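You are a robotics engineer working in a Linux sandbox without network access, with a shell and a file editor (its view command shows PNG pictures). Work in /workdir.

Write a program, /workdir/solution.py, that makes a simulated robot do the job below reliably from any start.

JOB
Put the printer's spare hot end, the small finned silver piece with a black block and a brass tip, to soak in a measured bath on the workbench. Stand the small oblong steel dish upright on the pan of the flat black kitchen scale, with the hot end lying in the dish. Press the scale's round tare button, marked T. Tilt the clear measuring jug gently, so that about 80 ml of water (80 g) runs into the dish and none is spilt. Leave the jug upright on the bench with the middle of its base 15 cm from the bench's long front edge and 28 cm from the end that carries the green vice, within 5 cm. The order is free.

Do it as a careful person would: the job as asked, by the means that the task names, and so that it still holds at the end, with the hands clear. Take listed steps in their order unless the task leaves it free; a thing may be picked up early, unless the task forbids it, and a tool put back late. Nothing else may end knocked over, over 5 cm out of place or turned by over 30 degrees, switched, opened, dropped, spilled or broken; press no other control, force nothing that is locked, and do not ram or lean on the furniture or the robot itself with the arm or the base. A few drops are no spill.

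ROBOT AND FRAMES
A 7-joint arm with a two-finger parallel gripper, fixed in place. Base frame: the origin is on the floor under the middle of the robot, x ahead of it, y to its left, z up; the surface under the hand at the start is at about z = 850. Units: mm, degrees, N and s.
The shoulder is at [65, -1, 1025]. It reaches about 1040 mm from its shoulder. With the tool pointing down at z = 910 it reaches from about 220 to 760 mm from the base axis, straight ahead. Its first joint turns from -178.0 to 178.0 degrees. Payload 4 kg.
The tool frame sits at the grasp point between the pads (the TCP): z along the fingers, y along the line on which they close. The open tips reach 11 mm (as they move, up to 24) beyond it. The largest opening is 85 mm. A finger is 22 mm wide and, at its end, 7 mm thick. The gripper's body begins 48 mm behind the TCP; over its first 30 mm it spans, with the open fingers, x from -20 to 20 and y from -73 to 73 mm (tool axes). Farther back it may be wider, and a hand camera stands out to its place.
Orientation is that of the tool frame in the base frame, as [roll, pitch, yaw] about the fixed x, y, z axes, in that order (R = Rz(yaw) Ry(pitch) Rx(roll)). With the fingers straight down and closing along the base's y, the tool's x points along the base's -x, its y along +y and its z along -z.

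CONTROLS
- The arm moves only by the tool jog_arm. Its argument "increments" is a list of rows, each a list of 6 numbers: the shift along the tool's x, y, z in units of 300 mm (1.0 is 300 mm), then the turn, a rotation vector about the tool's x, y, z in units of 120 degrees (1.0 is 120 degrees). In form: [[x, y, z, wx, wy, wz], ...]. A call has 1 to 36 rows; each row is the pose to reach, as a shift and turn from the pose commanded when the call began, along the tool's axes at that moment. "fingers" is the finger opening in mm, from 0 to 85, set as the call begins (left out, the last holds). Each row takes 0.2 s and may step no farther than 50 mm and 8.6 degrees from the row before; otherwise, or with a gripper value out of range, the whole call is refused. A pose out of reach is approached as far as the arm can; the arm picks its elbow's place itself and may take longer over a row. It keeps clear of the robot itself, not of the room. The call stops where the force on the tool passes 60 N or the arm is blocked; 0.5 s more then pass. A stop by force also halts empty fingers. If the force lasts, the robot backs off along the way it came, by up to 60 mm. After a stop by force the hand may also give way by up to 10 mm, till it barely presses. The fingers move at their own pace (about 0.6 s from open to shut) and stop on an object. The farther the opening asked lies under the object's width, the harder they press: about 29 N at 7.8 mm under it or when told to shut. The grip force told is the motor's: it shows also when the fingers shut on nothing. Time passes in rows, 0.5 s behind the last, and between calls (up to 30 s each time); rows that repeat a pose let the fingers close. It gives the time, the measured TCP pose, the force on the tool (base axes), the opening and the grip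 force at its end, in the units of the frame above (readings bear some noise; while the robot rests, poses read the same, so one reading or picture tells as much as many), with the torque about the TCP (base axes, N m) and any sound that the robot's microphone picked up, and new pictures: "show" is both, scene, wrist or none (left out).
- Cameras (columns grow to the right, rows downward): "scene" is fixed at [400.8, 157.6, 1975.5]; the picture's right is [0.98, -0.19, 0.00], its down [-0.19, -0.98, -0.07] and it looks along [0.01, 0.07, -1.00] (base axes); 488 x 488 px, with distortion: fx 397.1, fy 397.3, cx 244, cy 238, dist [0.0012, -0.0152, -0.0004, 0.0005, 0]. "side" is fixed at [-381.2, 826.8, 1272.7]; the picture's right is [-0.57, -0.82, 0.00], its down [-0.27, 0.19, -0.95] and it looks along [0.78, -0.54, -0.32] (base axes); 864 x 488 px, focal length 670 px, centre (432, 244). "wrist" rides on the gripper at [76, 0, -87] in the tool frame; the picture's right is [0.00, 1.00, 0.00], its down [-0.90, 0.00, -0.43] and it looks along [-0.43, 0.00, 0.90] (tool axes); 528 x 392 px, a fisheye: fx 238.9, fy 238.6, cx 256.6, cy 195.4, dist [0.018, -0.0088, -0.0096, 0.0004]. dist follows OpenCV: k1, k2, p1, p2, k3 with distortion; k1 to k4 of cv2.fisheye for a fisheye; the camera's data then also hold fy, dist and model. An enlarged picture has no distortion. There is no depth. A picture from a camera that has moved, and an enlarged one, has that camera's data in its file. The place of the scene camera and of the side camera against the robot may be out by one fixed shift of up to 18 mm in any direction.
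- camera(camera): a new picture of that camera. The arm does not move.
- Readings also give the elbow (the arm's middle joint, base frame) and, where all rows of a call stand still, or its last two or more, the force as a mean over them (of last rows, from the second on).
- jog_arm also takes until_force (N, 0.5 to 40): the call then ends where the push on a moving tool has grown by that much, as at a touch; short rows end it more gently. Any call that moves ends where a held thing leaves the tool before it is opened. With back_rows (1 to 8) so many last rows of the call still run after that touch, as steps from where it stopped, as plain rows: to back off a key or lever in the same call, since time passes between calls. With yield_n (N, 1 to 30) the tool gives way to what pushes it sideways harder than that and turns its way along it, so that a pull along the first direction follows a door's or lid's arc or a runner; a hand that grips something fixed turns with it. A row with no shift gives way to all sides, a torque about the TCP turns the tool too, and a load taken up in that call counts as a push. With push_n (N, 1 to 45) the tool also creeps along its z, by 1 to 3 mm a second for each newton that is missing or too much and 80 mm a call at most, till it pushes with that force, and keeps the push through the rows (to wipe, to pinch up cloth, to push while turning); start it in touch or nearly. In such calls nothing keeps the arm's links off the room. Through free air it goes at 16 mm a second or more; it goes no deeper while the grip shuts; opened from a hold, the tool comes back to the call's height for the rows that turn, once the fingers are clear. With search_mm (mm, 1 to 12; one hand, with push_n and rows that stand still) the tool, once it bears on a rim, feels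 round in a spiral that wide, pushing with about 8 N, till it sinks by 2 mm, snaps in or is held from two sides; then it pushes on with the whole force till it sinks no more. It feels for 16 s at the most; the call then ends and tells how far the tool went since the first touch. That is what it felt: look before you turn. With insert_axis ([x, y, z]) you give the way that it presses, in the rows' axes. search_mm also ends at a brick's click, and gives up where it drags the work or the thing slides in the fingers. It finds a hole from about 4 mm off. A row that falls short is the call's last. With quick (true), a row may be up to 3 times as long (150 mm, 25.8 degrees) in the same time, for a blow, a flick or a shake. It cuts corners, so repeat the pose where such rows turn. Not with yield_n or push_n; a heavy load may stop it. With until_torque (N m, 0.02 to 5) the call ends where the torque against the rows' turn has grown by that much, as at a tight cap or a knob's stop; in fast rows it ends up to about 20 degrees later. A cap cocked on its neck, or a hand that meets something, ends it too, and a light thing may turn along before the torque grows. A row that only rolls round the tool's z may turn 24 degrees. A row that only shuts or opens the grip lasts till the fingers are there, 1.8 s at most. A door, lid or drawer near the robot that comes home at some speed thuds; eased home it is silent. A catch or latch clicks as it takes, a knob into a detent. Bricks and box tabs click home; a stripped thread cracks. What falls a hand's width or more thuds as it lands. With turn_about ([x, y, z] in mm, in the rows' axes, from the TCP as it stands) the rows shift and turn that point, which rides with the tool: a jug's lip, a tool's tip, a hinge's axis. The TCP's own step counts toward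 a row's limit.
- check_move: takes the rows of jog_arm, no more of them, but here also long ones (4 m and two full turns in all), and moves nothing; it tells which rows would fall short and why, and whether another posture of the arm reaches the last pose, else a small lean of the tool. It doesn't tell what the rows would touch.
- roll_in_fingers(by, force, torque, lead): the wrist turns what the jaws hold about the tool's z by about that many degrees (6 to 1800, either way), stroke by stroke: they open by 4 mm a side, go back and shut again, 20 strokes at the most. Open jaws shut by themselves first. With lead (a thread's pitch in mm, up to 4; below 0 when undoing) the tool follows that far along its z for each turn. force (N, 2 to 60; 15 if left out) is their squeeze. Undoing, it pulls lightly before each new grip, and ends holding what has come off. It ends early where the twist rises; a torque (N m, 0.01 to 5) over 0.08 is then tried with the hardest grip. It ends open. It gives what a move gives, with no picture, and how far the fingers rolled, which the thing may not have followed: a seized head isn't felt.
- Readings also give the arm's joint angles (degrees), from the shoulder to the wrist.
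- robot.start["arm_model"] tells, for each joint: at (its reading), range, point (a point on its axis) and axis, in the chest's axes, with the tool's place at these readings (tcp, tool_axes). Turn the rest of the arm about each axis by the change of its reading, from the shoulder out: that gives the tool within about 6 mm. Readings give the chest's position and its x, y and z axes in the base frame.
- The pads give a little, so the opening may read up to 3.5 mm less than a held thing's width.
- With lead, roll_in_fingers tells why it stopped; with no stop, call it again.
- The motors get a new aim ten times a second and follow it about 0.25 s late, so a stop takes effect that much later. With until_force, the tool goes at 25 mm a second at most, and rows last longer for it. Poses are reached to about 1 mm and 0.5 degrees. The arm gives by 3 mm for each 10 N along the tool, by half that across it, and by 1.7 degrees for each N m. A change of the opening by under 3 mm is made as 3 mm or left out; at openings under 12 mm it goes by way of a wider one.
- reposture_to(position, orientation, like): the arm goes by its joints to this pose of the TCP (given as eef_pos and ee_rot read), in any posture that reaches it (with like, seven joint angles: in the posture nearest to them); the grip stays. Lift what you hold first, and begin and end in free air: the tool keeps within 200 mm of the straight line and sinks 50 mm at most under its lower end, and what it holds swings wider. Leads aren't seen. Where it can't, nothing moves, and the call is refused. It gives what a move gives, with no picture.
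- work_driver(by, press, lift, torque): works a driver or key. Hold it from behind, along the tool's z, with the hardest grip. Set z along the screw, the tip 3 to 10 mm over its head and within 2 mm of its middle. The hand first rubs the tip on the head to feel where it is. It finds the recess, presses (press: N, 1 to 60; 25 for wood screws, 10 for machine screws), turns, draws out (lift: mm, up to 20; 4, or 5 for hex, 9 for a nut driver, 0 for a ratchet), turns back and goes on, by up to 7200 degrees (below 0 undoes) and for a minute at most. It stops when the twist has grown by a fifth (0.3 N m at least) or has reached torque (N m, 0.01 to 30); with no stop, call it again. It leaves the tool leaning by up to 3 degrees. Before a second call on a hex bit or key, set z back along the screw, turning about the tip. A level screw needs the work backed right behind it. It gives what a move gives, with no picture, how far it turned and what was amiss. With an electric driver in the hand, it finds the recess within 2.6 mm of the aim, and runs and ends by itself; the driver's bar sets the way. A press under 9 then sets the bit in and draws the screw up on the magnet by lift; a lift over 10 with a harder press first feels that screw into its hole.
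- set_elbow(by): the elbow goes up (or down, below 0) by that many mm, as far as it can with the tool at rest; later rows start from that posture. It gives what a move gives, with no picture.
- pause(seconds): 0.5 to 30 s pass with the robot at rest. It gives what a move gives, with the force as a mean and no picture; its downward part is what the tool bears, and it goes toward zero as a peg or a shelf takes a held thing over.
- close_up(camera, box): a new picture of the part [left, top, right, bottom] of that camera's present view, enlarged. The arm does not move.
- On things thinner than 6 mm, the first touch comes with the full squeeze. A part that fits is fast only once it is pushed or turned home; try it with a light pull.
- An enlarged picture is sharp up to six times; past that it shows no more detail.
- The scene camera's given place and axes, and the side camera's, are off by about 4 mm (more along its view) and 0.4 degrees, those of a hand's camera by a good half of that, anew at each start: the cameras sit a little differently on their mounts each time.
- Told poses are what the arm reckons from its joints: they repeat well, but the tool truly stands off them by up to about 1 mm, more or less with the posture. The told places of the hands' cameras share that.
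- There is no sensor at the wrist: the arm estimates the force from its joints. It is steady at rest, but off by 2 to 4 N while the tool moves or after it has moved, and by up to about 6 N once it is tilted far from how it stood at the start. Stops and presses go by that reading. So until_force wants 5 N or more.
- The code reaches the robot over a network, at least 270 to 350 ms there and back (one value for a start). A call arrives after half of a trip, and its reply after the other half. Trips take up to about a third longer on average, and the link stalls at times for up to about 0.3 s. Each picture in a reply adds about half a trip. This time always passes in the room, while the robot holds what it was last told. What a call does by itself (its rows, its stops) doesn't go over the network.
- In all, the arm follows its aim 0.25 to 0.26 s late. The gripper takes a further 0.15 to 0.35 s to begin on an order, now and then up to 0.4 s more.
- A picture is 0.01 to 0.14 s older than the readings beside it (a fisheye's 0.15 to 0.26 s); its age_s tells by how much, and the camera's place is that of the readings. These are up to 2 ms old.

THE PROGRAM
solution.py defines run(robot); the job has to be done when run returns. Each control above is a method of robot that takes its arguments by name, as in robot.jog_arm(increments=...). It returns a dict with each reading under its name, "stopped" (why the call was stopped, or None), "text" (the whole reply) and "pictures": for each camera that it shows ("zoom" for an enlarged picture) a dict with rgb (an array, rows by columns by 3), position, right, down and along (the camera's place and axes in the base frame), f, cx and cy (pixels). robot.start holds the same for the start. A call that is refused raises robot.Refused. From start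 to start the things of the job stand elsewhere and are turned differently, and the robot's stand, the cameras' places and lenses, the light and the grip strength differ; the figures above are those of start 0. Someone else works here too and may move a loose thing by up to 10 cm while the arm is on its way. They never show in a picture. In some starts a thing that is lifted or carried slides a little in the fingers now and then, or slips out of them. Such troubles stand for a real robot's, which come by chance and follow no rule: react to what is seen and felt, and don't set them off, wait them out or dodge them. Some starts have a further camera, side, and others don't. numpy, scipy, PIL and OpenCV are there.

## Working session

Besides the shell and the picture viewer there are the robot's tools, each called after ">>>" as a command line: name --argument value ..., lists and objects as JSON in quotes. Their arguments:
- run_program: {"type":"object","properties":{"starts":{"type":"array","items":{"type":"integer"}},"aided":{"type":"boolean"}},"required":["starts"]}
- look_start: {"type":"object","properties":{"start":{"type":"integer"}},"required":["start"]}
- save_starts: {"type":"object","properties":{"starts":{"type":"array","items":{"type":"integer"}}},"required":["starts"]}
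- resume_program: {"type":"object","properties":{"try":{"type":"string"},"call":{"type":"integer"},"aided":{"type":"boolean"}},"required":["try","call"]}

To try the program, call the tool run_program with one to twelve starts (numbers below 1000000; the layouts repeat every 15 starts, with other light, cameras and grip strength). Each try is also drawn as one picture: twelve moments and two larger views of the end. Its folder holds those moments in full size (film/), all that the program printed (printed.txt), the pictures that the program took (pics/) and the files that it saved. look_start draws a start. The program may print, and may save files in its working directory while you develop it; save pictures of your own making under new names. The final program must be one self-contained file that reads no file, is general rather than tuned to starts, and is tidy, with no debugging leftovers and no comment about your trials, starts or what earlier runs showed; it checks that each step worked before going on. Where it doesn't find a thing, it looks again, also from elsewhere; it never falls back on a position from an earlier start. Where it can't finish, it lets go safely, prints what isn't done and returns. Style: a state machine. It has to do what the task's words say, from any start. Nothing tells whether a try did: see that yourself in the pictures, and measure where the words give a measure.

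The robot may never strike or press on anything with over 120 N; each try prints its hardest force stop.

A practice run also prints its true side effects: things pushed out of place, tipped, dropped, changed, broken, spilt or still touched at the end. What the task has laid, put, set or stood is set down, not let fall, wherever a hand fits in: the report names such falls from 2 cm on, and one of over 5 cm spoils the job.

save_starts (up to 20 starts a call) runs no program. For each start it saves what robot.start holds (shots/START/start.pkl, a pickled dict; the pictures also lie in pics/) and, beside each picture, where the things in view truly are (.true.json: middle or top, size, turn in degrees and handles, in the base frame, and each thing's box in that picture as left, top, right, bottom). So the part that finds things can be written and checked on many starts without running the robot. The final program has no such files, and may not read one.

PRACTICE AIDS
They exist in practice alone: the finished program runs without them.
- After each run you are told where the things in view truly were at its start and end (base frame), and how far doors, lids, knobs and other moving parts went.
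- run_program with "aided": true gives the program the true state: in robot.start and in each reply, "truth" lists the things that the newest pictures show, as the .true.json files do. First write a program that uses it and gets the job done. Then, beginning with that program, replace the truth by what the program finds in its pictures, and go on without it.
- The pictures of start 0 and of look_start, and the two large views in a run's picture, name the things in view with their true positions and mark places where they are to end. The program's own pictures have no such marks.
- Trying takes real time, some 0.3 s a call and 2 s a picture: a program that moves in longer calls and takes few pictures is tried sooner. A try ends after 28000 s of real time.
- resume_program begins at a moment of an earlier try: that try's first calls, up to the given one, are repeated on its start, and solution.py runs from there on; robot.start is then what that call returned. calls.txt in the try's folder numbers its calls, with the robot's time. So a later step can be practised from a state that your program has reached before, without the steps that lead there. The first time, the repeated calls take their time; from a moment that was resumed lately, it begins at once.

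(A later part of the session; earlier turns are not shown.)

```bash
cd /workdir/dev; ls; cat build.sh; wc -l p_*.py harness.py; cat p_geo.py p_arm.py
```

```text
base.py
build.sh
e1.py
e10.py
e11.py
e12.py
e13.py
e14.py
e15.py
e2.py
e3.py
e4.py
e5.py
e6.py
e7.py
e8.py
e9.py
e_head.py
e_head2.py
glyphs.txt
harness.py
j1.py
j2.py
k1.py
k2.py
kin.py
lg.py
ls_truth.py
m0.png
m1.png
mk_glyphs.py
mont.py
o1.txt
o2.txt
p_arm.py
p_arm_old.py
p_bench.py
p_geo.py
p_geo_old.py
p_job.py
p_jug.py
p_jug_old.py
p_ocr.py
p_ocr_old.py
p_see.py
p_see_old.py
pure.py
s1.py
s2.py
s3.py
s4.py
s5.py
s6.py
s7.py
summ.py
t1.py
t10.py
t11.py
t12.py
t2.py
t3.py
t4.py
t5.py
t6.py
t7.py
t8.py
t9.py
t_coarse.py
t_lay.py
t_lib.py
t_mask.py
t_mean.py
t_ocr.py
t_ocr2.py
trk.py
util.py
v1.py
v2.py
v3.py
v4.py
v5.py
v6.py
#!/bin/bash
cd /workdir/dev; cat p_geo.py p_arm.py p_see.py p_bench.py p_ocr.py p_jug.py p_job.py > pure.py
if [ "$1" = pure ]; then cp pure.py ../solution.py; else cat pure.py harness.py "$@" > ../solution.py; fi
python3 -m pyflakes pure.py 2>/dev/null; python3 -c "import ast;ast.parse(open('/workdir/solution.py').read())"; wc -l ../solution.py
  112 p_arm.py
  109 p_arm_old.py
   54 p_bench.py
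  109 p_geo.py
   76 p_geo_old.py
  593 p_job.py
   48 p_jug.py
   32 p_jug_old.py
   62 p_ocr.py
   64 p_ocr_old.py
  212 p_see.py
  191 p_see_old.py
   53 harness.py
 1715 total
"""Stands the dish on the scale, lays the hot end in it, tares, pours 80 g of water and parks the jug."""
from collections import Counter
from itertools import product

import cv2
import numpy as np
from scipy import ndimage
from scipy.spatial.transform import Rotation

# Lengths are in mm and angles in degrees. A thing's pose is (origin, axes).
BENCH_Z = 850.0
CLEAR_Z = BENCH_Z + 225                      # the empty hand travels at this height or above
X, Y, UP = np.eye(3)
SHOULDER = np.array([65.0, 0.0, 1025.0])
REACH = 732.0                                # of the wrist, from the shoulder
TIP = 24.0                                   # fingertips beyond the TCP
CAMERA_AT = np.array([76.0, 0.0, -87.0])     # wrist camera, tool frame
CAMERA_LEAN = 25.6


class Trouble(Exception):
    """A step did not work; the text says what was seen or felt."""


# ---------------------------------------------------------------- geometry

def unit(v):
    return np.asarray(v, float) / np.linalg.norm(v)


def flat(v):
    return np.array([v[0], v[1], 0.0])


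def at_height(p, z):
    return np.array([p[0], p[1], z])


def turn(axis, degrees):
    return Rotation.from_rotvec(unit(axis) * np.radians(degrees)).as_matrix()


def turn_vector(R):
    return np.degrees(Rotation.from_matrix(R).as_rotvec())


def by_vector(degrees):
    return Rotation.from_rotvec(np.radians(degrees)).as_matrix()


def bearing(v):
    return np.degrees(np.arctan2(v[1], v[0]))


def wrap(degrees):
    return (degrees + 180) % 360 - 180


def tool_axes(z, x):
    z = unit(z)
    x = unit(x - z * (x @ z))
    return np.column_stack([x, np.cross(z, x), z])


def compose(pose, local):
    return pose[0] + pose[1] @ local[0], pose[1] @ local[1]


def inverse(pose):
    return -pose[0] @ pose[1], pose[1].T


def point_of(pose, point):
    return pose[0] + pose[1] @ point


def close_to(pose, other, half_x, half_y, degrees=180):
    """Whether 'other' stands within these bounds of a pose, along the pose's axes."""
    (x, y, _), axes = compose(inverse(pose), other)
    return abs(x) <= half_x and abs(y) <= half_y and abs(bearing(axes[:, 0])) <= degrees


def facing_like(pose, other):
    """Of a pose and its half turn, the one that faces more like 'other'."""
    return pose if pose[1][:, 0] @ other[1][:, 0] > 0 else (pose[0], pose[1] @ turn(UP, 180))


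def off_axis(points, pose, first=0, last=0):
    """Level distances of points from a stretch of a pose's x axis."""
    x, y, _ = ((points - pose[0]) @ pose[1]).T
    return np.hypot(x - np.clip(x, first, last), y)


def project(pic, points):
    """Pixel places of base-frame points in a picture."""
    d = np.asarray(points, float) - pic["position"]
    x, y, z = d @ pic["right"], d @ pic["down"], d @ pic["along"]
    k = pic.get("dist")
    if pic.get("model") == "fisheye":
        r = np.hypot(x, y) + 1e-9
        t = np.minimum(np.arctan2(r, z), 1.4)
        s = t * np.polyval([k[3], k[2], k[1], k[0], 1], t * t) / r
        a, b = x * s, y * s
    else:
        a, b = x / np.maximum(z, 1), y / np.maximum(z, 1)
        if k is not None:
            s = np.polyval([k[4], k[1], k[0], 1], np.minimum(a * a + b * b, 1.5))
            a, b = a * s, b * s
    return np.stack([pic["cx"] + pic["f"] * a, pic["cy"] + pic.get("fy", pic["f"]) * b], -1)


# --------------------------------------------------------------------- arm

def wrist_of(p, R):
    return p - 310 * R[:, 2]


def wrist_twist(p, R):
    """How far the camera side of the hand is turned from facing outward."""
    return wrap(bearing(np.cross(UP, R[:, 1])) - bearing(wrist_of(p, R) - SHOULDER))


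def spare_reach(p, R):
    return REACH - np.linalg.norm(wrist_of(p, R) - SHOULDER)


def within_reach(p, R, spare=14):
    """The place p, drawn in level towards the robot as far as the arm needs."""
    d = wrist_of(p, R) - SHOULDER
    excess = np.hypot(d[0], d[1]) - np.sqrt(max((REACH - spare) ** 2 - d[2] ** 2, 0))
    return p - unit(flat(d)) * max(excess, 0)


def view_pose(camera, target, top):
    """The tool pose that puts the wrist camera at 'camera', aimed at 'target'."""
    R = tool_axes(target - camera, top) @ turn([0, 1, 0], CAMERA_LEAN)
    return within_reach(camera - R @ CAMERA_AT, R), R


class Arm:
    """Moves the tool through poses given in the base frame."""

    def __init__(self, robot):
        self.robot = robot
        self.note(robot.start)

    def note(self, reply):
        self.reply = reply
        self.p = np.array(reply["eef_pos"], float)
        self.R = Rotation.from_euler("xyz", reply["ee_rot"], degrees=True).as_matrix()
        self.gap = reply["finger_gap"]
        self.joints = reply["joint angles"]
        self.stopped = reply.get("stopped")

    def follow(self, poses, start=None, **options):
        """Runs through the poses; False if the arm was stopped on the way."""
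        for i in range(0, len(poses), 36):
            p0, R0 = start or (self.p, self.R)
            rows = [np.r_[R0.T @ (p - p0) / 300, turn_vector(R0.T @ R) / 120].tolist()
                    for p, R in poses[i:i + 36]]
            self.note(self.robot.jog_arm(increments=rows, **options))
            start = poses[i:i + 36][-1]
            if self.stopped or np.linalg.norm(start[0] - self.p) > 12:
                return False
        return True

    def path(self, p, R, step, spin):
        """An eased line that keeps the wrist off the base axis and the last joint off its stop."""
        first, last = (flat(wrist_of(*pose) - SHOULDER) for pose in ((self.p, self.R), (p, R)))
        twist = self.joints[6] + wrap(wrist_twist(self.p, self.R) - self.joints[6])
        yaw = wrap(bearing(last) - bearing(first)) + wrist_twist(p, R) - twist
        rest = turn_vector(self.R.T @ turn(UP, -yaw) @ R)
        need = max(np.linalg.norm(p - self.p) / step, (abs(yaw) + np.linalg.norm(rest)) / spin)
        spares = np.clip([spare_reach(self.p, self.R), spare_reach(p, R)], 0, 14)
        t = np.linspace(0, 1, int(1.5 * need) + 2)[1:]
        poses = []
        for s in t * t * (3 - 2 * t):
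            here, axes = self.p + (p - self.p) * s, turn(UP, yaw * s) @ self.R @ by_vector(rest * s)
            out = flat(wrist_of(here, axes) - SHOULDER)
            least = min(400, np.linalg.norm(first) * (1 - s) + np.linalg.norm(last) * s)
            here = here + unit(out) * max(0, least - np.linalg.norm(out))
            poses.append((here if s == 1 else within_reach(here, axes, spares @ [1 - s, s]), axes))
        longest = np.linalg.norm(np.diff([self.p] + [q for q, _ in poses], axis=0), axis=1).max()
        return poses if longest < 49 else self.path(p, R, step * 0.8, spin * 0.8)

    def move(self, p, R=None, step=45, spin=8, **options):
        """A free move, which has to arrive."""
        if not self.follow(self.path(p, self.R if R is None else R, step, spin), **options):
            raise Trouble("the hand did not get where it was sent (%s)" % (self.stopped or "out of reach"))

    def feel(self, p, force=7, step=2.5):
        """A slow straight move that ends at a touch; True if it touched."""
        n = int(np.linalg.norm(p - self.p) / step) + 1
        poses = [(self.p + (p - self.p) * s, self.R) for s in np.arange(1, n + 1) / n]
        return not self.follow(poses, until_force=force)

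    def fingers(self, opening):
        self.note(self.robot.jog_arm(increments=[[0] * 6] * 5, fingers=opening))

    def rise(self):
        if self.p[2] < CLEAR_Z - 5:
            self.move(within_reach(at_height(self.p, CLEAR_Z), self.R))

    def travel(self, p, R, opening):
        """Goes to a pose by way of the clear height, and feels its way down from there."""
        self.rise()
        self.move(within_reach(at_height(p, max(CLEAR_Z, p[2])), R), R, fingers=opening)
        if abs(self.joints[2]) > 25:
            self.note(self.robot.set_elbow(by=300))
        if p[2] < CLEAR_Z and self.feel(p, 8, 5):
            raise Trouble("the hand met something on its way down")

    def unfold(self, p, R):
        """Goes to a pose in free air and takes up the plain elbow-up posture there."""
        like = [bearing(wrist_of(p, R) - SHOULDER), 15, 0, 75, 0, 70, wrist_twist(p, R)]
        try:
            self.note(self.robot.reposture_to(
                position=p.tolist(), like=[float(q) for q in like],
                orientation=Rotation.from_matrix(R).as_euler("xyz", degrees=True).tolist()))
        except self.robot.Refused:
            self.move(p, R)
```

```bash
cd /workdir/dev; cat p_job.py
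```

```text
# -------------------------------------------------------------- the camera

PLACEMENT = ("position", "right", "down", "along")


def picture_in(reply):
    (pic,) = reply["pictures"].values()
    return dict(pic, **{key: np.array(pic[key], float) for key in PLACEMENT})


class Eye:
    """The wrist camera."""

    def __init__(self, robot, arm):
        self.robot, self.arm, self.tint = robot, arm, None
        self.lens = self.picture()
        self.mount = {key: (self.lens[key] - arm.p * (key == "position")) @ arm.R for key in PLACEMENT}

    def picture(self, place=None, radius=None):
        """The whole picture, or an enlarged one of what lies within 'radius' of a place."""
        if place is None:
            return picture_in(self.robot.camera(camera="wrist"))
        lens = dict(self.lens, **{key: self.arm.R @ self.mount[key] + self.arm.p * (key == "position")
                                  for key in PLACEMENT})
        size = np.array(lens["rgb"].shape[1::-1])
        half = int(np.clip(lens["f"] * radius / np.linalg.norm(place - lens["position"]), 33, size[1] / 2 - 1))
        corner = np.clip(project(lens, place) - half, 0, size - 2 * half - 1).astype(int)
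        return picture_in(self.robot.close_up(camera="wrist", box=np.r_[corner, corner + 2 * half].tolist()))

    def shot(self, place=None, radius=None):
        pic = self.picture(place, radius)
        return pic, hand_mask(pic, self.arm.p, self.arm.R, self.arm.gap)

    def view(self, place=None, radius=None):
        pic, seen = self.shot(place, radius)
        return View(pic, self.tint, seen)


# --------------------------------------------------------------- the grips

# Balls that enclose the hand, in the tool frame: x, y, z, radius.
HAND = np.array([[0, 35, -25, 18], [0, -35, -25, 18], [0, 50, -60, 22], [0, -50, -60, 22], [0, 0, -100, 42],
                 [0, 0, -150, 45], [81, 0, -100, 26], [55, 20, -150, 28], [55, -20, -150, 28], [-35, 0, -100, 25]])

# name: the opening for the approach, and the least and the greatest gap of a good hold
FINGERS = {"dish": (22, 1, 7), "hot end": (38, 17, 27), "jug": (30, 3, 13)}

# name: where the fingertips may go (x, y) and how far the hand may roll; the dish is pinched by a long wall
PINCHES = {"dish": list(product((0, 30, -30), (29, -29), [0])),
           "hot end": list(product([-16], [0], (0, 6, -6, 11, -11)))}


def pinches(name):
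    """Grips in a thing's frame: how awkward each is, the tool's pose to take it and that to put it down."""
    for (x, y, roll), facing, lean in product(PINCHES[name], (X, -X), (0, 12, -12, 22, -22)):
        tips = np.array([x, y, 9 + 0.1 * abs(lean)])
        both = [tool_axes(-UP, facing) @ turn(X, angle) @ turn(Y, lean) for angle in (roll, 0)]
        yield abs(x) / 5 + abs(roll) / 3 + abs(lean) / 3.5, *((tips - TIP * R[:, 2], R) for R in both)


def under_fingers(p, R, opening, margin):
    """Points under the open fingertips, and up to 'margin' round them."""
    xs, ys = np.linspace(-11 - margin / 2, 11 + margin / 2, 5), opening / 2 + np.linspace(2, 7 + margin, 3)
    return p + np.array(list(product(xs, np.r_[ys, -ys], [TIP]))) @ R.T


def room_by_jug(p, R, jug):
    balls = p + HAND[:, :3] @ R.T
    beside = np.minimum(off_axis(balls, jug) - 60, off_axis(balls, jug, -62, 88) - 14)
    above = balls[:, 2] - jug[0][2] - 145
    return (np.hypot(np.maximum(beside, 0), np.maximum(above, 0)) - HAND[:, 3]).min()


def reachable(p, R, headroom):
    return spare_reach(p + headroom * UP, R) > 0 and abs(wrist_twist(p, R)) < 150


# ----------------------------------------------------------------- the job

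GRAMS, ENOUGH, TOO_MUCH = 80, 76, 90
FROM_VICE_END, FROM_FRONT = 280, 150
LANE = 170              # things are carried this far from the front edge, in front of the clutter
HOVER, LIFT = 55, 44

# In the scale's frame (x to the right of its display, y away from it) and in the dish's.
DISH_SPOT = (np.array([0, 28, 18]), np.eye(3))
DISPLAY = (np.array([0, -86, 18]), np.eye(3))
TARE_BUTTON = np.array([55.5, -86, 21])
HOT_END_SPOT = (np.array([-10, 0, 4]), turn(UP, 180))

# name: the radius and the height of a close look, and the least scores from high above and from near by
LOOKS = {"scale": (170, 18, 0.62, None), "dish": (100, 28, 0.62, 0.53),
         "hot end": (70, 15, 0.68, 0.62), "jug": (125, 110, 0.48, None)}

# Rounds of lookouts: the camera's distance from the shoulder, and its bearings from straight into the bench.
ROUNDS = [(540, (50, 17, -17, -50)), (430, (66, 33, 0, -33, -66)), (580, (62, 35, 0, -35, -62))]

STEPS = {"dish": "the dish is not standing on the pan", "hot end": "the hot end is not lying in the dish",
         "tare": "the scale is not tared", "water": "the dish does not hold about %d g of water" % GRAMS,
         "jug": "the jug is not standing at its place"}


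class Job:
    """A state machine: each state is a method that returns the next state, or raises Trouble."""

    def __init__(self, robot):
        self.robot, self.arm = robot, Arm(robot)
        self.eye = Eye(robot, self.arm)
        self.visits, self.done = Counter(), dict.fromkeys(STEPS, False)
        self.inward = self.front = self.jug_place = None
        self.rounds, self.wide_shots, self.lookouts = 0, [], []
        self.poses, self.sights = {}, {}        # where each thing was last known to be, and the view of it
        self.tried = []                         # tool poses at which a grip has failed
        self.held = self.grip = None            # the thing in the hand, and the tool's pose in its frame
        self.rim = self.rim_shift = self.rim_gap = self.tilt = None
        self.laid = self.pressed = self.poured = False

    def run(self):
        state = self.survey
        while state:
            self.visits[state] += 1
            if self.visits[state] > {self.inspect: 30, self.recover: 14}.get(state, 8):
                state = self.give_up
            try:
                state = state()
            except (Trouble, self.robot.Refused) as trouble:
                print("%s: %s" % (state.__name__.replace("_", " "), trouble))
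                state = self.report if state == self.give_up else self.recover

    # ------------------------------------------------------------ states

    def survey(self):
        """Finds the bench and the jug's place on it."""
        if self.inward is None:
            if self.visits[self.survey] > 1:
                swing = turn(UP, -40 * np.sign(bearing(self.arm.p) + 10))
                self.arm.move(SHOULDER + swing @ (self.arm.p - SHOULDER), swing @ self.arm.R)
            pic = picture_in(self.robot.camera(camera="scene"))
            self.inward, self.front = front_edge([View(pic, wood_tint(pic["rgb"]))])
        self.look_out()
        views = [View(pic, self.eye.tint, seen) for pic, seen in self.wide_shots]
        corner, along = vice_corner(views, self.inward, self.front)
        self.jug_place = corner - FROM_VICE_END * along + FROM_FRONT * self.inward
        return self.inspect

    def inspect(self):
        """Looks at how things stand, and chooses the first step that is still open."""
        if "jug" not in self.poses:
            self.find("jug")
        scale = self.find("scale")
        if self.poured:
            grams = self.weigh()
            self.done["water"] = ENOUGH - 2 <= grams <= TOO_MUCH
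            if grams >= ENOUGH - 2:
                return self.check_jug
        dish = self.poses["dish"] = facing_like(self.find("dish"), scale)
        self.done["dish"] = close_to(compose(scale, DISH_SPOT), dish, 15, 17, 10)
        if self.poured:
            return self.fetch_jug
        hot_end = self.find("hot end", dish[0] if self.laid else None)
        self.done["hot end"] = self.laid = close_to(dish, hot_end, 29, 20)
        if not self.done["dish"]:
            return self.fetch_dish
        if not self.done["hot end"]:
            return self.fetch_hot_end
        self.done["tare"] = self.pressed and self.weigh() <= 1
        return self.fetch_jug if self.done["tare"] else self.tare

    def fetch_dish(self):
        spot = compose(self.poses["scale"], DISH_SPOT)
        return self.set_dish if self.pick("dish", [spot, (spot[0], spot[1] @ turn(UP, 180))]) else self.fetch_jug

    def set_dish(self):
        p, R = compose(self.target, self.grip)
        self.carry(p + 36 * UP, R)
        self.lower(p, 14)
        self.release(FINGERS["dish"][0])
        return self.inspect

    def fetch_hot_end(self):
        return self.lay_hot_end if self.pick("hot end", [compose(self.poses["dish"], HOT_END_SPOT)]) else self.fetch_jug

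    def lay_hot_end(self):
        """Lowers the hot end into the dish, and lets go only if the dish is still under it."""
        p, R = compose(compose(self.poses["dish"], HOT_END_SPOT), self.grip)
        self.carry(p + LIFT * UP, R)
        if self.has_moved("dish", 70):
            return self.lay_hot_end
        p, R = compose(compose(self.poses["dish"], HOT_END_SPOT), self.grip)
        self.arm.move(p + LIFT * UP, R)
        self.lower(p, 14)
        if self.has_moved("dish", 70):
            return self.lay_hot_end
        self.release(self.arm.gap + 5)
        self.laid = True
        return self.inspect

    def tare(self):
        scale = self.poses["scale"]
        touch = point_of(scale, TARE_BUTTON) + TIP * UP
        self.arm.travel(touch + 14 * UP, tool_axes(-UP, scale[1][:, 1]), opening=0)
        self.pressed = self.arm.feel(touch - 7 * UP, 7, 2)
        self.arm.move(self.arm.p + 40 * UP)
        return self.inspect

    def fetch_jug(self):
        """Takes the jug by its rim: to pour, or else just to move it to its place."""
        p, R = compose(self.find("jug"), rim_grip(*RIM_GRIP))
        if not reachable(p, R, 0):
            raise Trouble("the jug is out of reach")
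        self.arm.travel(within_reach(p + 60 * UP, R), R, FINGERS["jug"][0])
        self.pinch("jug", p)
        self.rim, self.rim_gap = RIM_GRIP, self.arm.gap
        shifts = grid((7, 7, 7), (1, 1, 1))
        scores = figure_scores(self.see_figures(), [held_jug(self.hand(), self.rim, shift) for shift in shifts])
        if scores.max() < 0.2:
            self.open_and_rise(FINGERS["jug"][0])
            raise Trouble("the jug does not sit between the fingers as it should")
        self.rim_shift = shifts[(scores - 0.001 * np.linalg.norm(shifts, axis=1)).argmax()]
        self.held, self.grip, self.done["jug"] = "jug", rim_grip(*self.rim), False
        self.arm.move(within_reach(p + 36 * UP, R, 5), step=8)
        ready = self.done["tare"] and self.done["hot end"] and not self.done["water"]
        return self.bring_jug if ready else self.set_jug

    def bring_jug(self):
        """Holds the jug over the dish, tilted less than it takes to pour, and checks both."""
        dish = self.poses["dish"]
        self.carry(*self.pouring_hand(0))
        self.tilt = 0
        for tilt in (0, 14, 22):
            self.tip_to(tilt)
            self.track_jug()
            self.arm.move(*self.pouring_hand(tilt), step=10, spin=2)
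        if self.rim[2] < 12 or abs(self.rim[1] - RIM_GRIP[1]) > 15:
            raise Trouble("the jug has slid too far in the fingers")
        score, place, yaw = match(self.eye.view(), "dish front", dish[0], 45, bearing(dish[1][:, 0]), 24)[0]
        if score < 0.58 or not close_to(dish, (place, turn(UP, yaw)), 16, 12, 12):
            raise Trouble("I do not see the dish under the jug's lip")
        return self.pour

    def pour(self):
        """Tilts on in small steps, slower as the display nears the weight, and back just before it is reached."""
        first = grams = self.read_twice()
        if grams >= ENOUGH:
            return self.set_jug
        time, flow, unread = self.arm.reply["time"], 0, 0
        while grams + 2.1 * flow < GRAMS - 1.2 and unread < 2:
            step = np.clip((GRAMS + 7 - grams - 4 * flow) / 44, -1, 1.3 if grams < first + 2 else 0.9)
            if self.tilt > 85 or spare_reach(*self.pouring_hand(self.tilt + step)) < 0:
                break
            self.tip_to(self.tilt + (0 if unread else step))
            if abs(self.arm.gap - self.rim_gap) > 0.6:
                self.follow_slide()
            reading, passed = self.read(), self.arm.reply["time"] - time
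            unread = unread + 1 if reading is None or not -3 <= reading - grams <= 40 * passed else 0
            if unread:
                reading = grams + flow * passed
            flow, grams, time = max(reading - grams, 0) / passed, reading, time + passed
            self.poured = self.poured or grams > 1
        self.tip_back(9.5)
        if self.read_twice() >= ENOUGH:
            return self.set_jug
        if grams + 2.1 * flow < GRAMS - 1.2:
            raise Trouble("I cannot read the display" if unread else "I cannot tilt the jug any further")
        self.tip_to(self.tilt + 4)
        return self.pour

    def set_jug(self):
        if self.tilt is not None:
            self.tip_to(0)
            self.tilt = None
        jug = held_jug(self.hand(), self.rim)
        place = (self.jug_place, turn(UP, bearing(jug[1][:, 0])))
        p, R = compose(place, self.grip)
        self.carry(p + 34 * UP, R)
        self.track_jug()
        p, R = compose(place, self.grip)
        self.arm.move(p + 22 * UP, R, step=10, spin=2)
        self.lower(p, 20)
        self.release(FINGERS["jug"][0])
        return self.inspect

    def check_jug(self):
        self.done["jug"] = np.linalg.norm(self.find("jug")[0] - self.jug_place) < 25
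        return self.report if self.done["jug"] else self.fetch_jug

    def recover(self):
        """Puts down what is still held, so that the job can be taken up again with a free hand."""
        self.notice_loss()
        if self.held == "jug":
            return self.set_jug
        if self.held:
            self.put_aside()
        self.arm.rise()
        return self.survey if self.jug_place is None else self.inspect

    def give_up(self):
        self.notice_loss()
        if self.held:
            self.put_aside()
        self.arm.rise()
        return self.report

    def report(self):
        open_steps = [text for step, text in STEPS.items() if not self.done[step]]
        print("Not done: %s." % "; ".join(open_steps) if open_steps else "The job is done.")

    # ----------------------------------------------------------- finding

    def in_front(self, place, depth):
        """The place, drawn forward if it lies more than 'depth' behind the bench's front edge."""
        return place - self.inward * max(0, place @ self.inward - self.front - depth)

    def look_out(self):
        """Pictures the whole bench from a round of high places."""
        distance, bearings = ROUNDS[self.rounds % len(ROUNDS)]
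        outs = [turn(UP, angle) @ self.inward for angle in bearings]
        if (outs[-1] - outs[0]) @ (self.arm.p - SHOULDER) > 0:
            outs.reverse()
        shots = []
        for out in outs:
            camera = at_height(SHOULDER + distance * out, BENCH_Z + 410)
            target = at_height(camera - 57 * out, BENCH_Z)
            p, R = view_pose(self.in_front(camera, 370), target, out)
            if not self.wide_shots:
                self.arm.unfold(p, R)
            self.arm.travel(p, R, opening=0)
            self.wide_shots.append(self.eye.shot())
            shots.append(self.eye.shot(target + 85 * out, 255))
        self.eye.tint = wood_tint(np.vstack([pic["rgb"] for pic, _ in self.wide_shots]))
        self.lookouts = [View(pic, self.eye.tint, seen) for pic, seen in shots]
        self.rounds += 1

    def guesses(self, name):
        """The likeliest places for a thing, by the last round of lookouts; the best one twice."""
        fits = [fit for view in self.lookouts
                for fit in match(view, name + ", far", at_height(view.pic["position"], BENCH_Z), 330, count=3)]
        places = []
        for _, place, _ in sorted(fits, key=lambda fit: -fit[0]):
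            on_bench = 0 < place @ self.inward - self.front < 560 and np.linalg.norm(place - SHOULDER) < 920
            if on_bench and all(np.linalg.norm(place - other) > 50 for other in places):
                places.append(place)
        return places[:1] + places[:3]

    def find(self, name, expected=None):
        """A thing's pose: it is sought where it should be, and then all over the bench."""
        if expected is None and name in self.poses:
            expected = self.poses[name][0]
        places = self.guesses(name) if expected is None else [expected] * 3
        for search in range(3):
            if search:
                self.look_out()
                places = self.guesses(name)
            if any(self.look_for(name, place, attempt) for attempt, place in enumerate(places)):
                return self.poses[name]
        raise Trouble("I do not find the " + name)

    def look_down_at(self, place, radius, attempt):
        """Takes the camera high over a place, to another side at each attempt."""
        out = unit(flat(place - SHOULDER))
        side = turn(UP, (0, 75, -75, 30)[attempt % 4]) @ out
        camera = self.in_front(at_height(place - (100 if attempt else 60) * side, BENCH_Z + 400), 370)
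        self.arm.travel(*view_pose(camera, place - 0.7 * radius * out, out), opening=0)

    def look_for(self, name, place, attempt):
        """Looks closely at a place, then at the likeliest spots round it."""
        radius, height, least, _ = LOOKS[name]
        self.look_down_at(place, radius, attempt)
        wide = None
        for shape in (None, name + ", far", name):
            spot = self.resting(name, place)
            if shape:
                wide = wide or self.eye.view(spot + height * UP, radius + 110)
                spot = self.resting(name, match(wide, shape, spot, 120)[0][1])
            if self.recognise(name, self.eye.view(spot + height * UP, radius), spot, 40, least):
                return True
        return False

    def resting(self, name, place):
        """The place, at the height of what a thing would rest on there."""
        z = BENCH_Z
        if name in ("dish", "hot end") and close_to(self.poses["scale"], (place, np.eye(3)), 85, 110):
            z += DISH_SPOT[0][2]
        if name == "hot end" and close_to(self.poses["dish"], (place, np.eye(3)), 55, 28):
            z += HOT_END_SPOT[0][2]
        return at_height(place, z)

    def recognise(self, name, view, place, reach, least):
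        """Notes a thing's pose if the view shows it near this place; less will do where it stood before."""
        score, place, yaw = locate(view, name, place, reach)
        pose, before = (self.resting(name, place), turn(UP, yaw)), self.poses.get(name)
        if name == "dish":
            pose = facing_like(pose, before or pose)
        if score < least - (0.1 if before and close_to(before, pose, 7, 7, 5) else 0):
            return False
        self.poses[name], self.sights[name] = pose, view
        return True

    def has_moved(self, name, reach):
        """Looks at a thing from near by, and tells whether it has left its last known pose."""
        before = self.poses[name]
        if not self.recognise(name, self.eye.view(), before[0], reach, LOOKS[name][3]):
            raise Trouble("the %s is not where I last saw it" % name)
        return not close_to(before, self.poses[name], 10, 10, 8)

    def read(self):
        display = compose(self.poses["scale"], DISPLAY)
        return read_display(self.eye.picture(display[0], 52), display)

    def read_twice(self):
        """The display's reading, once it is steady."""
        last = self.read()
        for _ in range(4):
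            self.arm.note(self.robot.pause(seconds=1))
            reading = self.read()
            if None not in (last, reading) and abs(reading - last) <= 1:
                return reading
            last = reading
        raise Trouble("I cannot read the display")

    def weigh(self):
        for attempt in range(4):
            self.look_down_at(point_of(self.poses["scale"], DISPLAY[0]), 60, attempt)
            if self.read() is not None:
                return self.read_twice()
        raise Trouble("I cannot read the display")

    # ---------------------------------------------------------- handling

    def hand(self):
        return self.arm.p, self.arm.R

    def choose_grip(self, name, targets):
        """The best way to take a thing to one of the target poses: (room by the jug, take, give, target)."""
        ways = []
        for (cost, take, give), target in product(pinches(name), targets):
            (p, R), there = compose(self.poses[name], take), compose(target, give)
            if not (reachable(p, R, HOVER) and reachable(*there, LIFT)):
                continue
            room, opening = room_by_jug(p, R, self.poses["jug"]), FINGERS[name][0]
            cost += abs(wrist_twist(p, R)) / 30 + abs(wrist_twist(*there)) / 40 - min(room, 10) + 30 * (room < 0)
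            cost -= 80 * self.sights[name].sample("wood", under_fingers(p, R, opening, 14)[None] + 8 * UP).mean()
            if name == "dish":
                beside = off_axis(under_fingers(p, R, opening, 0), self.poses["hot end"], -25, 25).min()
                cost += 3 * max(0, 15 - beside)
            cost += sum(20 * np.exp(-np.linalg.norm(p - q) / 25 - np.linalg.norm(turn_vector(R.T @ S)) / 30)
                        for q, S in self.tried)
            ways.append((cost, room, take, give, target))
        if not ways:
            raise Trouble("the %s is out of reach" % name)
        return min(ways, key=lambda way: way[0])[1:]

    def pick(self, name, targets):
        """Grips and lifts the dish or the hot end; False if the jug has to be moved out of the way first."""
        for _ in range(3):
            room, take, give, self.target = self.choose_grip(name, targets)
            if room < 0 and np.linalg.norm(self.poses["jug"][0] - self.jug_place) > 50:
                return False
            p, R = compose(self.poses[name], take)
            self.tried.append((p, R))
            self.arm.travel(p + HOVER * UP, R, FINGERS[name][0])
            if not self.has_moved(name, 110):
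                break
            self.tried.pop()
        else:
            raise Trouble("the %s does not stay where it is" % name)
        pose = self.poses[name]
        p, R = compose(pose, take)
        self.arm.move(p + 38 * UP, R, step=15, spin=3)
        self.pinch(name, p)
        score, place, yaw = locate(self.eye.view(), name, pose[0], 36, bearing(pose[1][:, 0]), 12)
        if score < 0.47 or not close_to(pose, (place, turn(UP, yaw)), 12, 10):
            self.open_and_rise(FINGERS[name][0])
            raise Trouble("the %s does not sit between the fingers as it should" % name)
        self.tried.pop()
        self.held, self.grip = name, give
        self.arm.move(p + LIFT * UP, step=15)
        return True

    def pinch(self, name, p):
        """Feels its way down to the grasp point, shuts the fingers and checks their gap."""
        opening, least, most = FINGERS[name]
        if self.arm.feel(p, step=5):
            self.arm.move(within_reach(p + 60 * UP, self.arm.R), step=15)
            raise Trouble("the fingers met something on their way down to the " + name)
        self.arm.fingers(0)
        if not least <= self.arm.gap <= most:
            gap = self.arm.gap
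            self.open_and_rise(opening)
            raise Trouble("the fingers shut to %.0f mm, which is not the %s" % (gap, name))

    def carry(self, p, R):
        """Takes what is held to a tool pose: low, and by way of the lane unless that is near."""
        step = 25 if self.held == "jug" else 45
        depth = LANE - 90 * (self.held == "jug")        # the jug's middle lies behind the hand
        if np.linalg.norm(flat(p - self.arm.p)) > 160:
            low = BENCH_Z + (36 if self.held == "jug" else LIFT + 2) + self.grip[0][2]
            leave, enter = self.in_front(self.arm.p, depth), self.in_front(p, depth)
            if self.arm.p[2] > low + 10:
                self.arm.move(self.arm.p + (leave - self.arm.p) / 2, step=step)
            self.arm.move(at_height(leave, low), step=step)
            self.arm.move(at_height(enter, low), R, step=step)
            if p[2] > low + 10:
                self.arm.move((enter + p) / 2, step=step)
        elif p[2] > self.arm.p[2] + 5:
            self.arm.move(at_height(self.arm.p, p[2]), step=15)
        self.arm.move(p, R, step=step)

    def lower(self, p, early):
        """Lowers what is held until it rests, which it has to do no more than 'early' above p."""
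        touched = self.arm.feel(p - 12 * UP, 6)
        if self.arm.gap < 0.8:
            raise Trouble("the %s has left the fingers" % self.held)
        if not touched or self.arm.p[2] > p[2] + early:
            miss = self.arm.p[2] - p[2]
            self.arm.move(self.arm.p + 25 * UP, step=15)
            raise Trouble("the %s does not come to rest where it should (%+.0f mm)" % (self.held, miss))

    def open_and_rise(self, opening):
        self.arm.fingers(opening)
        self.arm.move(self.arm.p + 24 * UP, step=10)
        self.arm.move(within_reach(self.arm.p + 32 * UP, self.arm.R, 5), step=20)

    def release(self, opening):
        self.poses[self.held] = compose(self.hand(), inverse(self.grip))
        self.held = None
        self.open_and_rise(opening)

    def notice_loss(self):
        """If the fingers have lost what they held, it is sought under the hand."""
        if self.held and self.arm.gap < 0.8:
            self.poses[self.held] = compose(self.hand(), inverse(self.grip))
            self.held = self.tilt = None

    def put_aside(self):
        """Sets what is held down on the lane."""
        if self.tilt is not None:
            self.tip_to(0)
            self.tilt = None
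        clear = max(self.arm.p[2], self.resting(self.held, self.arm.p)[2] + LIFT + self.grip[0][2])
        self.arm.move(at_height(self.arm.p, clear), step=15)
        self.arm.move(self.in_front(self.arm.p, LANE - 90 * (self.held == "jug")), step=25)
        self.arm.feel(at_height(self.arm.p, BENCH_Z + self.grip[0][2] - 15), 6)
        self.release(FINGERS[self.held][0])

    # ----------------------------------------------------------- pouring

    def see_figures(self):
        return self.eye.view(point_of(held_jug(self.hand(), self.rim), FIGURES.reshape(-1, 3).mean(axis=0)), 70)

    def track_jug(self):
        """Measures by its graduation how the jug now sits between the fingers."""
        view, rim = self.see_figures(), self.rim
        for spans, steps in (((12, 16, 10), (3, 2, 2)), ((3, 2, 2), (1, 0.5, 0.5))):
            rims = rim + grid(spans, steps)
            scores = figure_scores(view, [held_jug(self.hand(), trial, self.rim_shift) for trial in rims])
            rim = rims[(scores - 0.003 * np.linalg.norm(rims - self.rim, axis=1)).argmax()]
        if scores.max() > 0.2:
            self.rim, self.grip = rim, rim_grip(*rim)
        self.rim_gap = self.arm.gap

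    def pouring_hand(self, tilt):
        """The tool's pose for a tilt; as far as the arm reaches, it swings to keep the display in view."""
        for swing in np.linspace(np.interp(tilt, [30, 52], [0, 18]), 0, 37):
            hand = compose(pouring_pose(self.poses["dish"], tilt, swing), self.grip)
            if spare_reach(*hand) > 12:
                break
        return hand

    def tip_through(self, tilts):
        start, self.tilt = self.pouring_hand(self.tilt), tilts[-1]
        if not self.arm.follow([self.pouring_hand(tilt) for tilt in tilts], start):
            self.tilt = np.degrees(np.arccos(held_jug(self.hand(), self.rim)[1][2, 2].clip(-1, 1)))
            raise Trouble("the jug did not tilt as it should (%s)" % (self.arm.stopped or "out of reach"))

    def tip_to(self, tilt):
        self.tip_through(np.linspace(self.tilt, tilt, int(abs(tilt - self.tilt) / 1.5) + 3)[1:])

    def tip_back(self, by):
        """Cuts the stream off."""
        self.tip_through(self.tilt - by * np.array([0.16, 0.42, 0.68, 0.85, 0.95, 1]))

    def follow_slide(self):
        """Brings the lip back over the dish after a slide, with the jug a little less tilted than it is now."""
        self.track_jug()
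        self.tilt = min(self.tilt, np.degrees(np.arcsin(held_jug(self.hand(), self.rim)[1][2, 0]))) - 1.5
        self.arm.move(*self.pouring_hand(self.tilt), step=5, spin=2)


def run(robot):
    Job(robot).run()
```

```bash
cd /workdir/dev; cat p_jug.py harness.py summ.py trk.py t12.py lg.py; ls ../runs | tail -30
```

```text
# ----------------------------------------------------------------- the jug
# Its frame: origin under the middle of the base, x towards the handle, z up.

LIP = np.array([-74.0, 0.0, 143.0])
RIM_GRIP = np.array([115.0, 32.0, 22.0])     # angle from the handle, lean along the wall, depth


def rim_grip(angle, lean, depth):
    """The tool's pose, in the jug's frame, with the wall between its pads."""
    out = turn(UP, -angle)[:, 0]
    along = np.cross(UP, out)
    axes = tool_axes(-UP - 0.08 * out, along) @ turn([0, 1, 0], -lean) @ by_vector([-1.9, 0.5, -2.6])
    return out * (56 - 0.06 * depth) + (145 - depth) * UP, axes


def wall_points(angles, heights):
    return np.array([turn(UP, a)[:, 0] * (51 + h / 19) + h * UP for a in angles for h in heights])


# Points on the four red figures of the graduation, and on the clear wall above and below each.
FIGURES = np.array([[wall_points(np.linspace(first, last, 7), height + np.array(rows)) for rows in ((-1.5, 1.5), (-6, 6))]
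                    for height, first, last in ((119, -85, -67), (92, -91, -78), (63, -91, -78), (33.5, -91, -78))])


def figure_scores(view, poses):
    """How clearly the graduation shows where each of these poses of the jug would put it."""
    origins, axes = (np.array(part) for part in zip(*poses))
    red = view.sample("red", origins[:, None] + FIGURES.reshape(-1, 3) @ axes.transpose(0, 2, 1))
    on, off = red.reshape(-1, *FIGURES.shape[:3]).mean(axis=3).transpose(2, 0, 1)
    return np.exp(np.log(np.maximum(on - off, 0) + 0.02).mean(axis=1))


def held_jug(hand, rim, shift=0):
    """The jug's pose when the hand has this grip on its rim, shifted along the tool's axes."""
    return compose((hand[0] + hand[1] @ (np.zeros(3) + shift), hand[1]), inverse(rim_grip(*rim)))


def grid(spans, steps):
    return np.array(list(product(*(np.arange(-span, span + step / 2, step) for span, step in zip(spans, steps)))))


def pouring_pose(dish, tilt, swing):
    """The tilted jug with its lip low over the dish and its handle swung towards the display's side."""
    axes = turn(UP, -swing) @ turn(Y, -tilt)
    height = 12 + (axes @ (LIP + 52 * X))[2] + np.interp(tilt, [20, 35, 65, 90], [30, 0, 0, 45])
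    return compose(dish, ([-5, -swing / 6, height] - axes @ LIP, axes))


# ======================= DEV HARNESS =======================
import pickle, builtins, time as _time, traceback
_OUT=open('out.txt','w'); _LOG=[]; _T={}; _J=[None]
np.set_printoptions(precision=1, suppress=True, linewidth=170)
def dbg(*a): _OUT.write(' '.join(map(str,a))+'\n'); _OUT.flush()
def print(*a): dbg('!!',*a); builtins.print(*a)
_pin=picture_in
_TN={'scale':'kitchen scale','dish':'steel dish','hot end':'spare hot end','jug':'measuring jug'}
def picture_in(reply):
    pic=_pin(reply); q=dict(pic); q['png']=cv2.imencode('.png',q.pop('rgb'))[1]; tr={t['name']:t for t in reply.get('truth',[])}; _T.update(tr)
    f=sys._getframe(1); names=[]
    while f: names.append(f.f_code.co_name); f=f.f_back
    tag='/'.join(n for n in names[::-1] if n in vars(Job) and n not in ('run',)); j=_J[0]
    _LOG.append(dict(tag='%d %s'%(len(_LOG),tag),cam=list(reply['pictures'])[0],pic=q,truth=tr,p=j and j.arm.p,R=j and j.arm.R,gap=j and j.arm.gap,tint=j and j.eye.tint,poses=j and dict(j.poses)))
    return pic
import sys
_loc=locate
def locate(view,shape,centre,reach,*a):
    r=_loc(view,shape,centre,reach,*a); t=_T.get(_TN[shape]); e=''
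    if t and 'yaw' in t:
        c=np.array(t['centre'],float)-(13.5*turn(UP,t['yaw'])[:,0] if shape=='jug' else 0); dy=wrap(r[2]-t['yaw']); dy=wrap(2*dy)/2 if shape=='dish' else dy
        e='err %s %.0f'%((turn(UP,-t['yaw'])@(r[1]-c))[:2],dy)
    dbg('    #%d %s locate %s %.2f'%(len(_LOG)-1,sys._getframe(2).f_code.co_name,shape,r[0]),r[1],round(r[2]),'off %.0f'%np.linalg.norm(r[1]-centre),e); return r
_m=match
def match(view,shape,*a,**k):
    r=_m(view,shape,*a,**k)
    if shape=='dish front': dbg('    #%d dish front %.2f'%(len(_LOG)-1,r[0][0]),turn(UP,-a[2])@(r[0][1]-a[0]),r[0][2]-a[2])
    return r
_fs=figure_scores
def figure_scores(v,P):
    r=_fs(v,P); dbg('    #%d figures %.2f'%(len(_LOG)-1,r.max())); return r
def _wrapm(name,show):
    f=getattr(Job,name)
    def g(self,*a,**k):
        if show=='state': dbg('== %s t=%.0f cpu=%.0f'%(name,self.arm.reply['time'],_time.process_time()),self.arm.p,'gap',self.arm.gap,'q',np.round(self.arm.joints))
        r=f(self,*a,**k)
        if callable(show): dbg('    '+name,show(self,r,a))
        return r
    g.__name__=name; setattr(Job,name,g)
for _n in 'survey inspect fetch_dish set_dish fetch_hot_end lay_hot_end tare fetch_jug bring_jug pour set_jug check_jug recover give_up report'.split(): _wrapm(_n,'state')
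_wrapm('read',lambda s,r,a:'#%d %s tilt %s t %.1f gap %.1f'%(len(_LOG)-1,r,s.tilt and round(s.tilt,1),s.arm.reply['time'],s.arm.gap))
_wrapm('track_jug',lambda s,r,a:(s.rim,s.rim_shift,s.arm.gap))
_wrapm('lower',lambda s,r,a:'early %.1f gap %.1f'%(s.arm.p[2]-a[0][2],s.arm.gap))
_wrapm('pinch',lambda s,r,a:'gap %.1f'%s.arm.gap)
_wrapm('choose_grip',lambda s,r,a:'room %.0f'%r[0]+str(r[1][0])+str(r[1][1][:,2]*100))
_wrapm('guesses',lambda s,r,a:(a[0],np.array(r)[1:,:2].tolist()))
def run(robot):
    try:
        j=Job(robot); _J[0]=j; j.run(); dbg('goal',j.jug_place)
    except Exception: dbg(traceback.format_exc()); raise
    finally: pickle.dump(_LOG,open('log.pkl','wb'))
import sys,re,glob,numpy as np
for d in sorted(sum([glob.glob('/workdir/runs/'+a+'*') for a in sys.argv[1:]],[]),key=lambda d:(d.split('_')[0],int(d.split('start')[-1]))):
    t=open(d+'/out.txt').read(); L=t.split('\n')
    st=''.join({'survey':'S','inspect':'.','fetch_dish':'d','set_dish':'D','fetch_hot_end':'h','lay_hot_end':'H','tare':'T','fetch_jug':'j','bring_jug':'B','pour':'P','set_jug':'J','check_jug':'c','recover':'!','give_up':'X','report':''}[m] for m in re.findall(r'^== (\w+)',t,re.M))
    def lo(p): 
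        v=[float(x) for x in re.findall(p+r' (\d\.\d\d)',t)]; return '%.2f'%min(v) if v else '-'
    rd=re.findall(r'read #\d+ (\w+) tilt (\S+)',t); pr=[(a,b) for a,b in rd if b!='None']
    on=[b for a,b in pr if a not in('0','None')]
    print(d.split('/')[-1],st,'| sc',lo('look_for locate scale'),'di',lo('look_for locate dish'),lo('has_moved locate dish'),lo('fetch_dish locate dish'),'he',lo('look_for locate hot end'),lo('has_moved locate hot end'),lo('fetch_hot_end locate hot end'),'jug',lo('locate jug'),lo('figures'),'front',lo('dish front'),
      '| onset',on[:1],'max',max([float(b) for a,b in pr]+[0]),'None',sum(a=='None' for a,b in rd),'g',rd[-1][0] if rd else '-','early',re.findall(r'early (\S+)',t))
    for l in L:
        if l.startswith(('!!','Traceback')) and 'job is done' not in l: print('      ',l[:150])
from lg import log
import sys,numpy as np
np.set_printoptions(precision=0,suppress=True)
U=np.array([1,-1,0])/2**.5; V=np.array([1,1,0])/2**.5
for r in sys.argv[1:]:
    T={}; print(r); L=log(r)
    wb=[e['truth']['workbench'] for e in L if 'workbench' in e['truth']][0]; wb=np.array(wb['top'])
    for e in L:
        for n,t in e['truth'].items():
            if 'centre' not in t or n in('small bolt','measuring jug','steel dish','spare hot end') or 'wire end' in n: continue
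            c=np.array(t['centre']); c=np.array([(c-wb)@U,(c-wb)@V+290,c[2]])
            if n in T and np.linalg.norm(c-T[n][0])>5: print('   ',n,T[n][0],'->',c,'between',T[n][1][:30],'and',e['tag'][:30])
            T[n]=(c,e['tag'])
from lg import log
import sys
from scipy.optimize import least_squares
exec(open('pure.py').read()); src=open('t_lib.py').read(); exec(src[src.index('def jug_truth'):])
np.set_printoptions(precision=1,suppress=True,linewidth=170)
for r in sys.argv[1:]:
  for e in log(r):
    t=e['truth'].get('measuring jug')
    if t and ('figures' in e['tag'] or 'bring' in e['tag']):
        o,Q,x=jug_truth(t); h,G=Q.T@(e['p']-o),Q.T@e['R']
        f=least_squares(lambda c:np.r_[rim_grip(*c)[0]-h,2*turn_vector(G.T@rim_grip(*c)[1])],RIM_GRIP)
        d=e['poses']['dish']; print(e['tag'][:22],'rim',f.x,'res',f.fun,'tilt',t['tilt'],'lip',d[1].T@(o+Q@LIP-d[0]),'gap',e['gap'])
from util import *
def log(run):
    L=pickle.load(open(f'/workdir/runs/{run}/log.pkl' if not run.startswith('/') else run,'rb'))
    for e in L:
        p=e['pic']; p['rgb']=cv2.imdecode(p.pop('png'),1)
        for k in ('position','right','down','along'): p[k]=np.array(p[k],float)
    return L
def sheet(ims,out,cols,cell,labels=None):
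    ims=[np.float32(i) for i in ims]
    ims=[cv2.resize(np.dstack([i]*3) if i.ndim==2 else i,(cell,int(i.shape[0]*cell/i.shape[1])),interpolation=cv2.INTER_AREA if i.shape[1]>cell else cv2.INTER_LINEAR) for i in ims]
    h=max(i.shape[0] for i in ims); S=np.zeros((h*((len(ims)+cols-1)//cols),cell*cols,3),np.uint8)
    for k,i in enumerate(ims):
        i=np.ascontiguousarray(np.clip(i,0,255).astype(np.uint8))
        if labels: cv2.putText(i,str(labels[k]),(3,12),0,.42,(255,0,255),1,cv2.LINE_AA)
        S[h*(k//cols):h*(k//cols)+i.shape[0],cell*(k%cols):cell*(k%cols+1)]=i
    cv2.imwrite('/workdir/dev/'+out,S[...,::-1])
if __name__=='__main__':
    import re
    L=[e for r in sys.argv[4:] for e in log(r) if re.search(sys.argv[1],e['tag']+' '+e['cam'])]
    sheet([e['pic']['rgb'] for e in L],'m0.png',int(sys.argv[2]),int(sys.argv[3]),[e['tag'] for e in L])
018_start0
018_start1
018_start12
018_start14
018_start2
018_start4
018_start7
018_start8
019_start0
019_start11
019_start12
019_start2
019_start21
019_start22
019_start24
019_start25
019_start28
019_start33
019_start4
019_start8
020_start0
020_start8
021_start0
021_start1
021_start2
021_start20
021_start22
021_start25
021_start28
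021_start3
```

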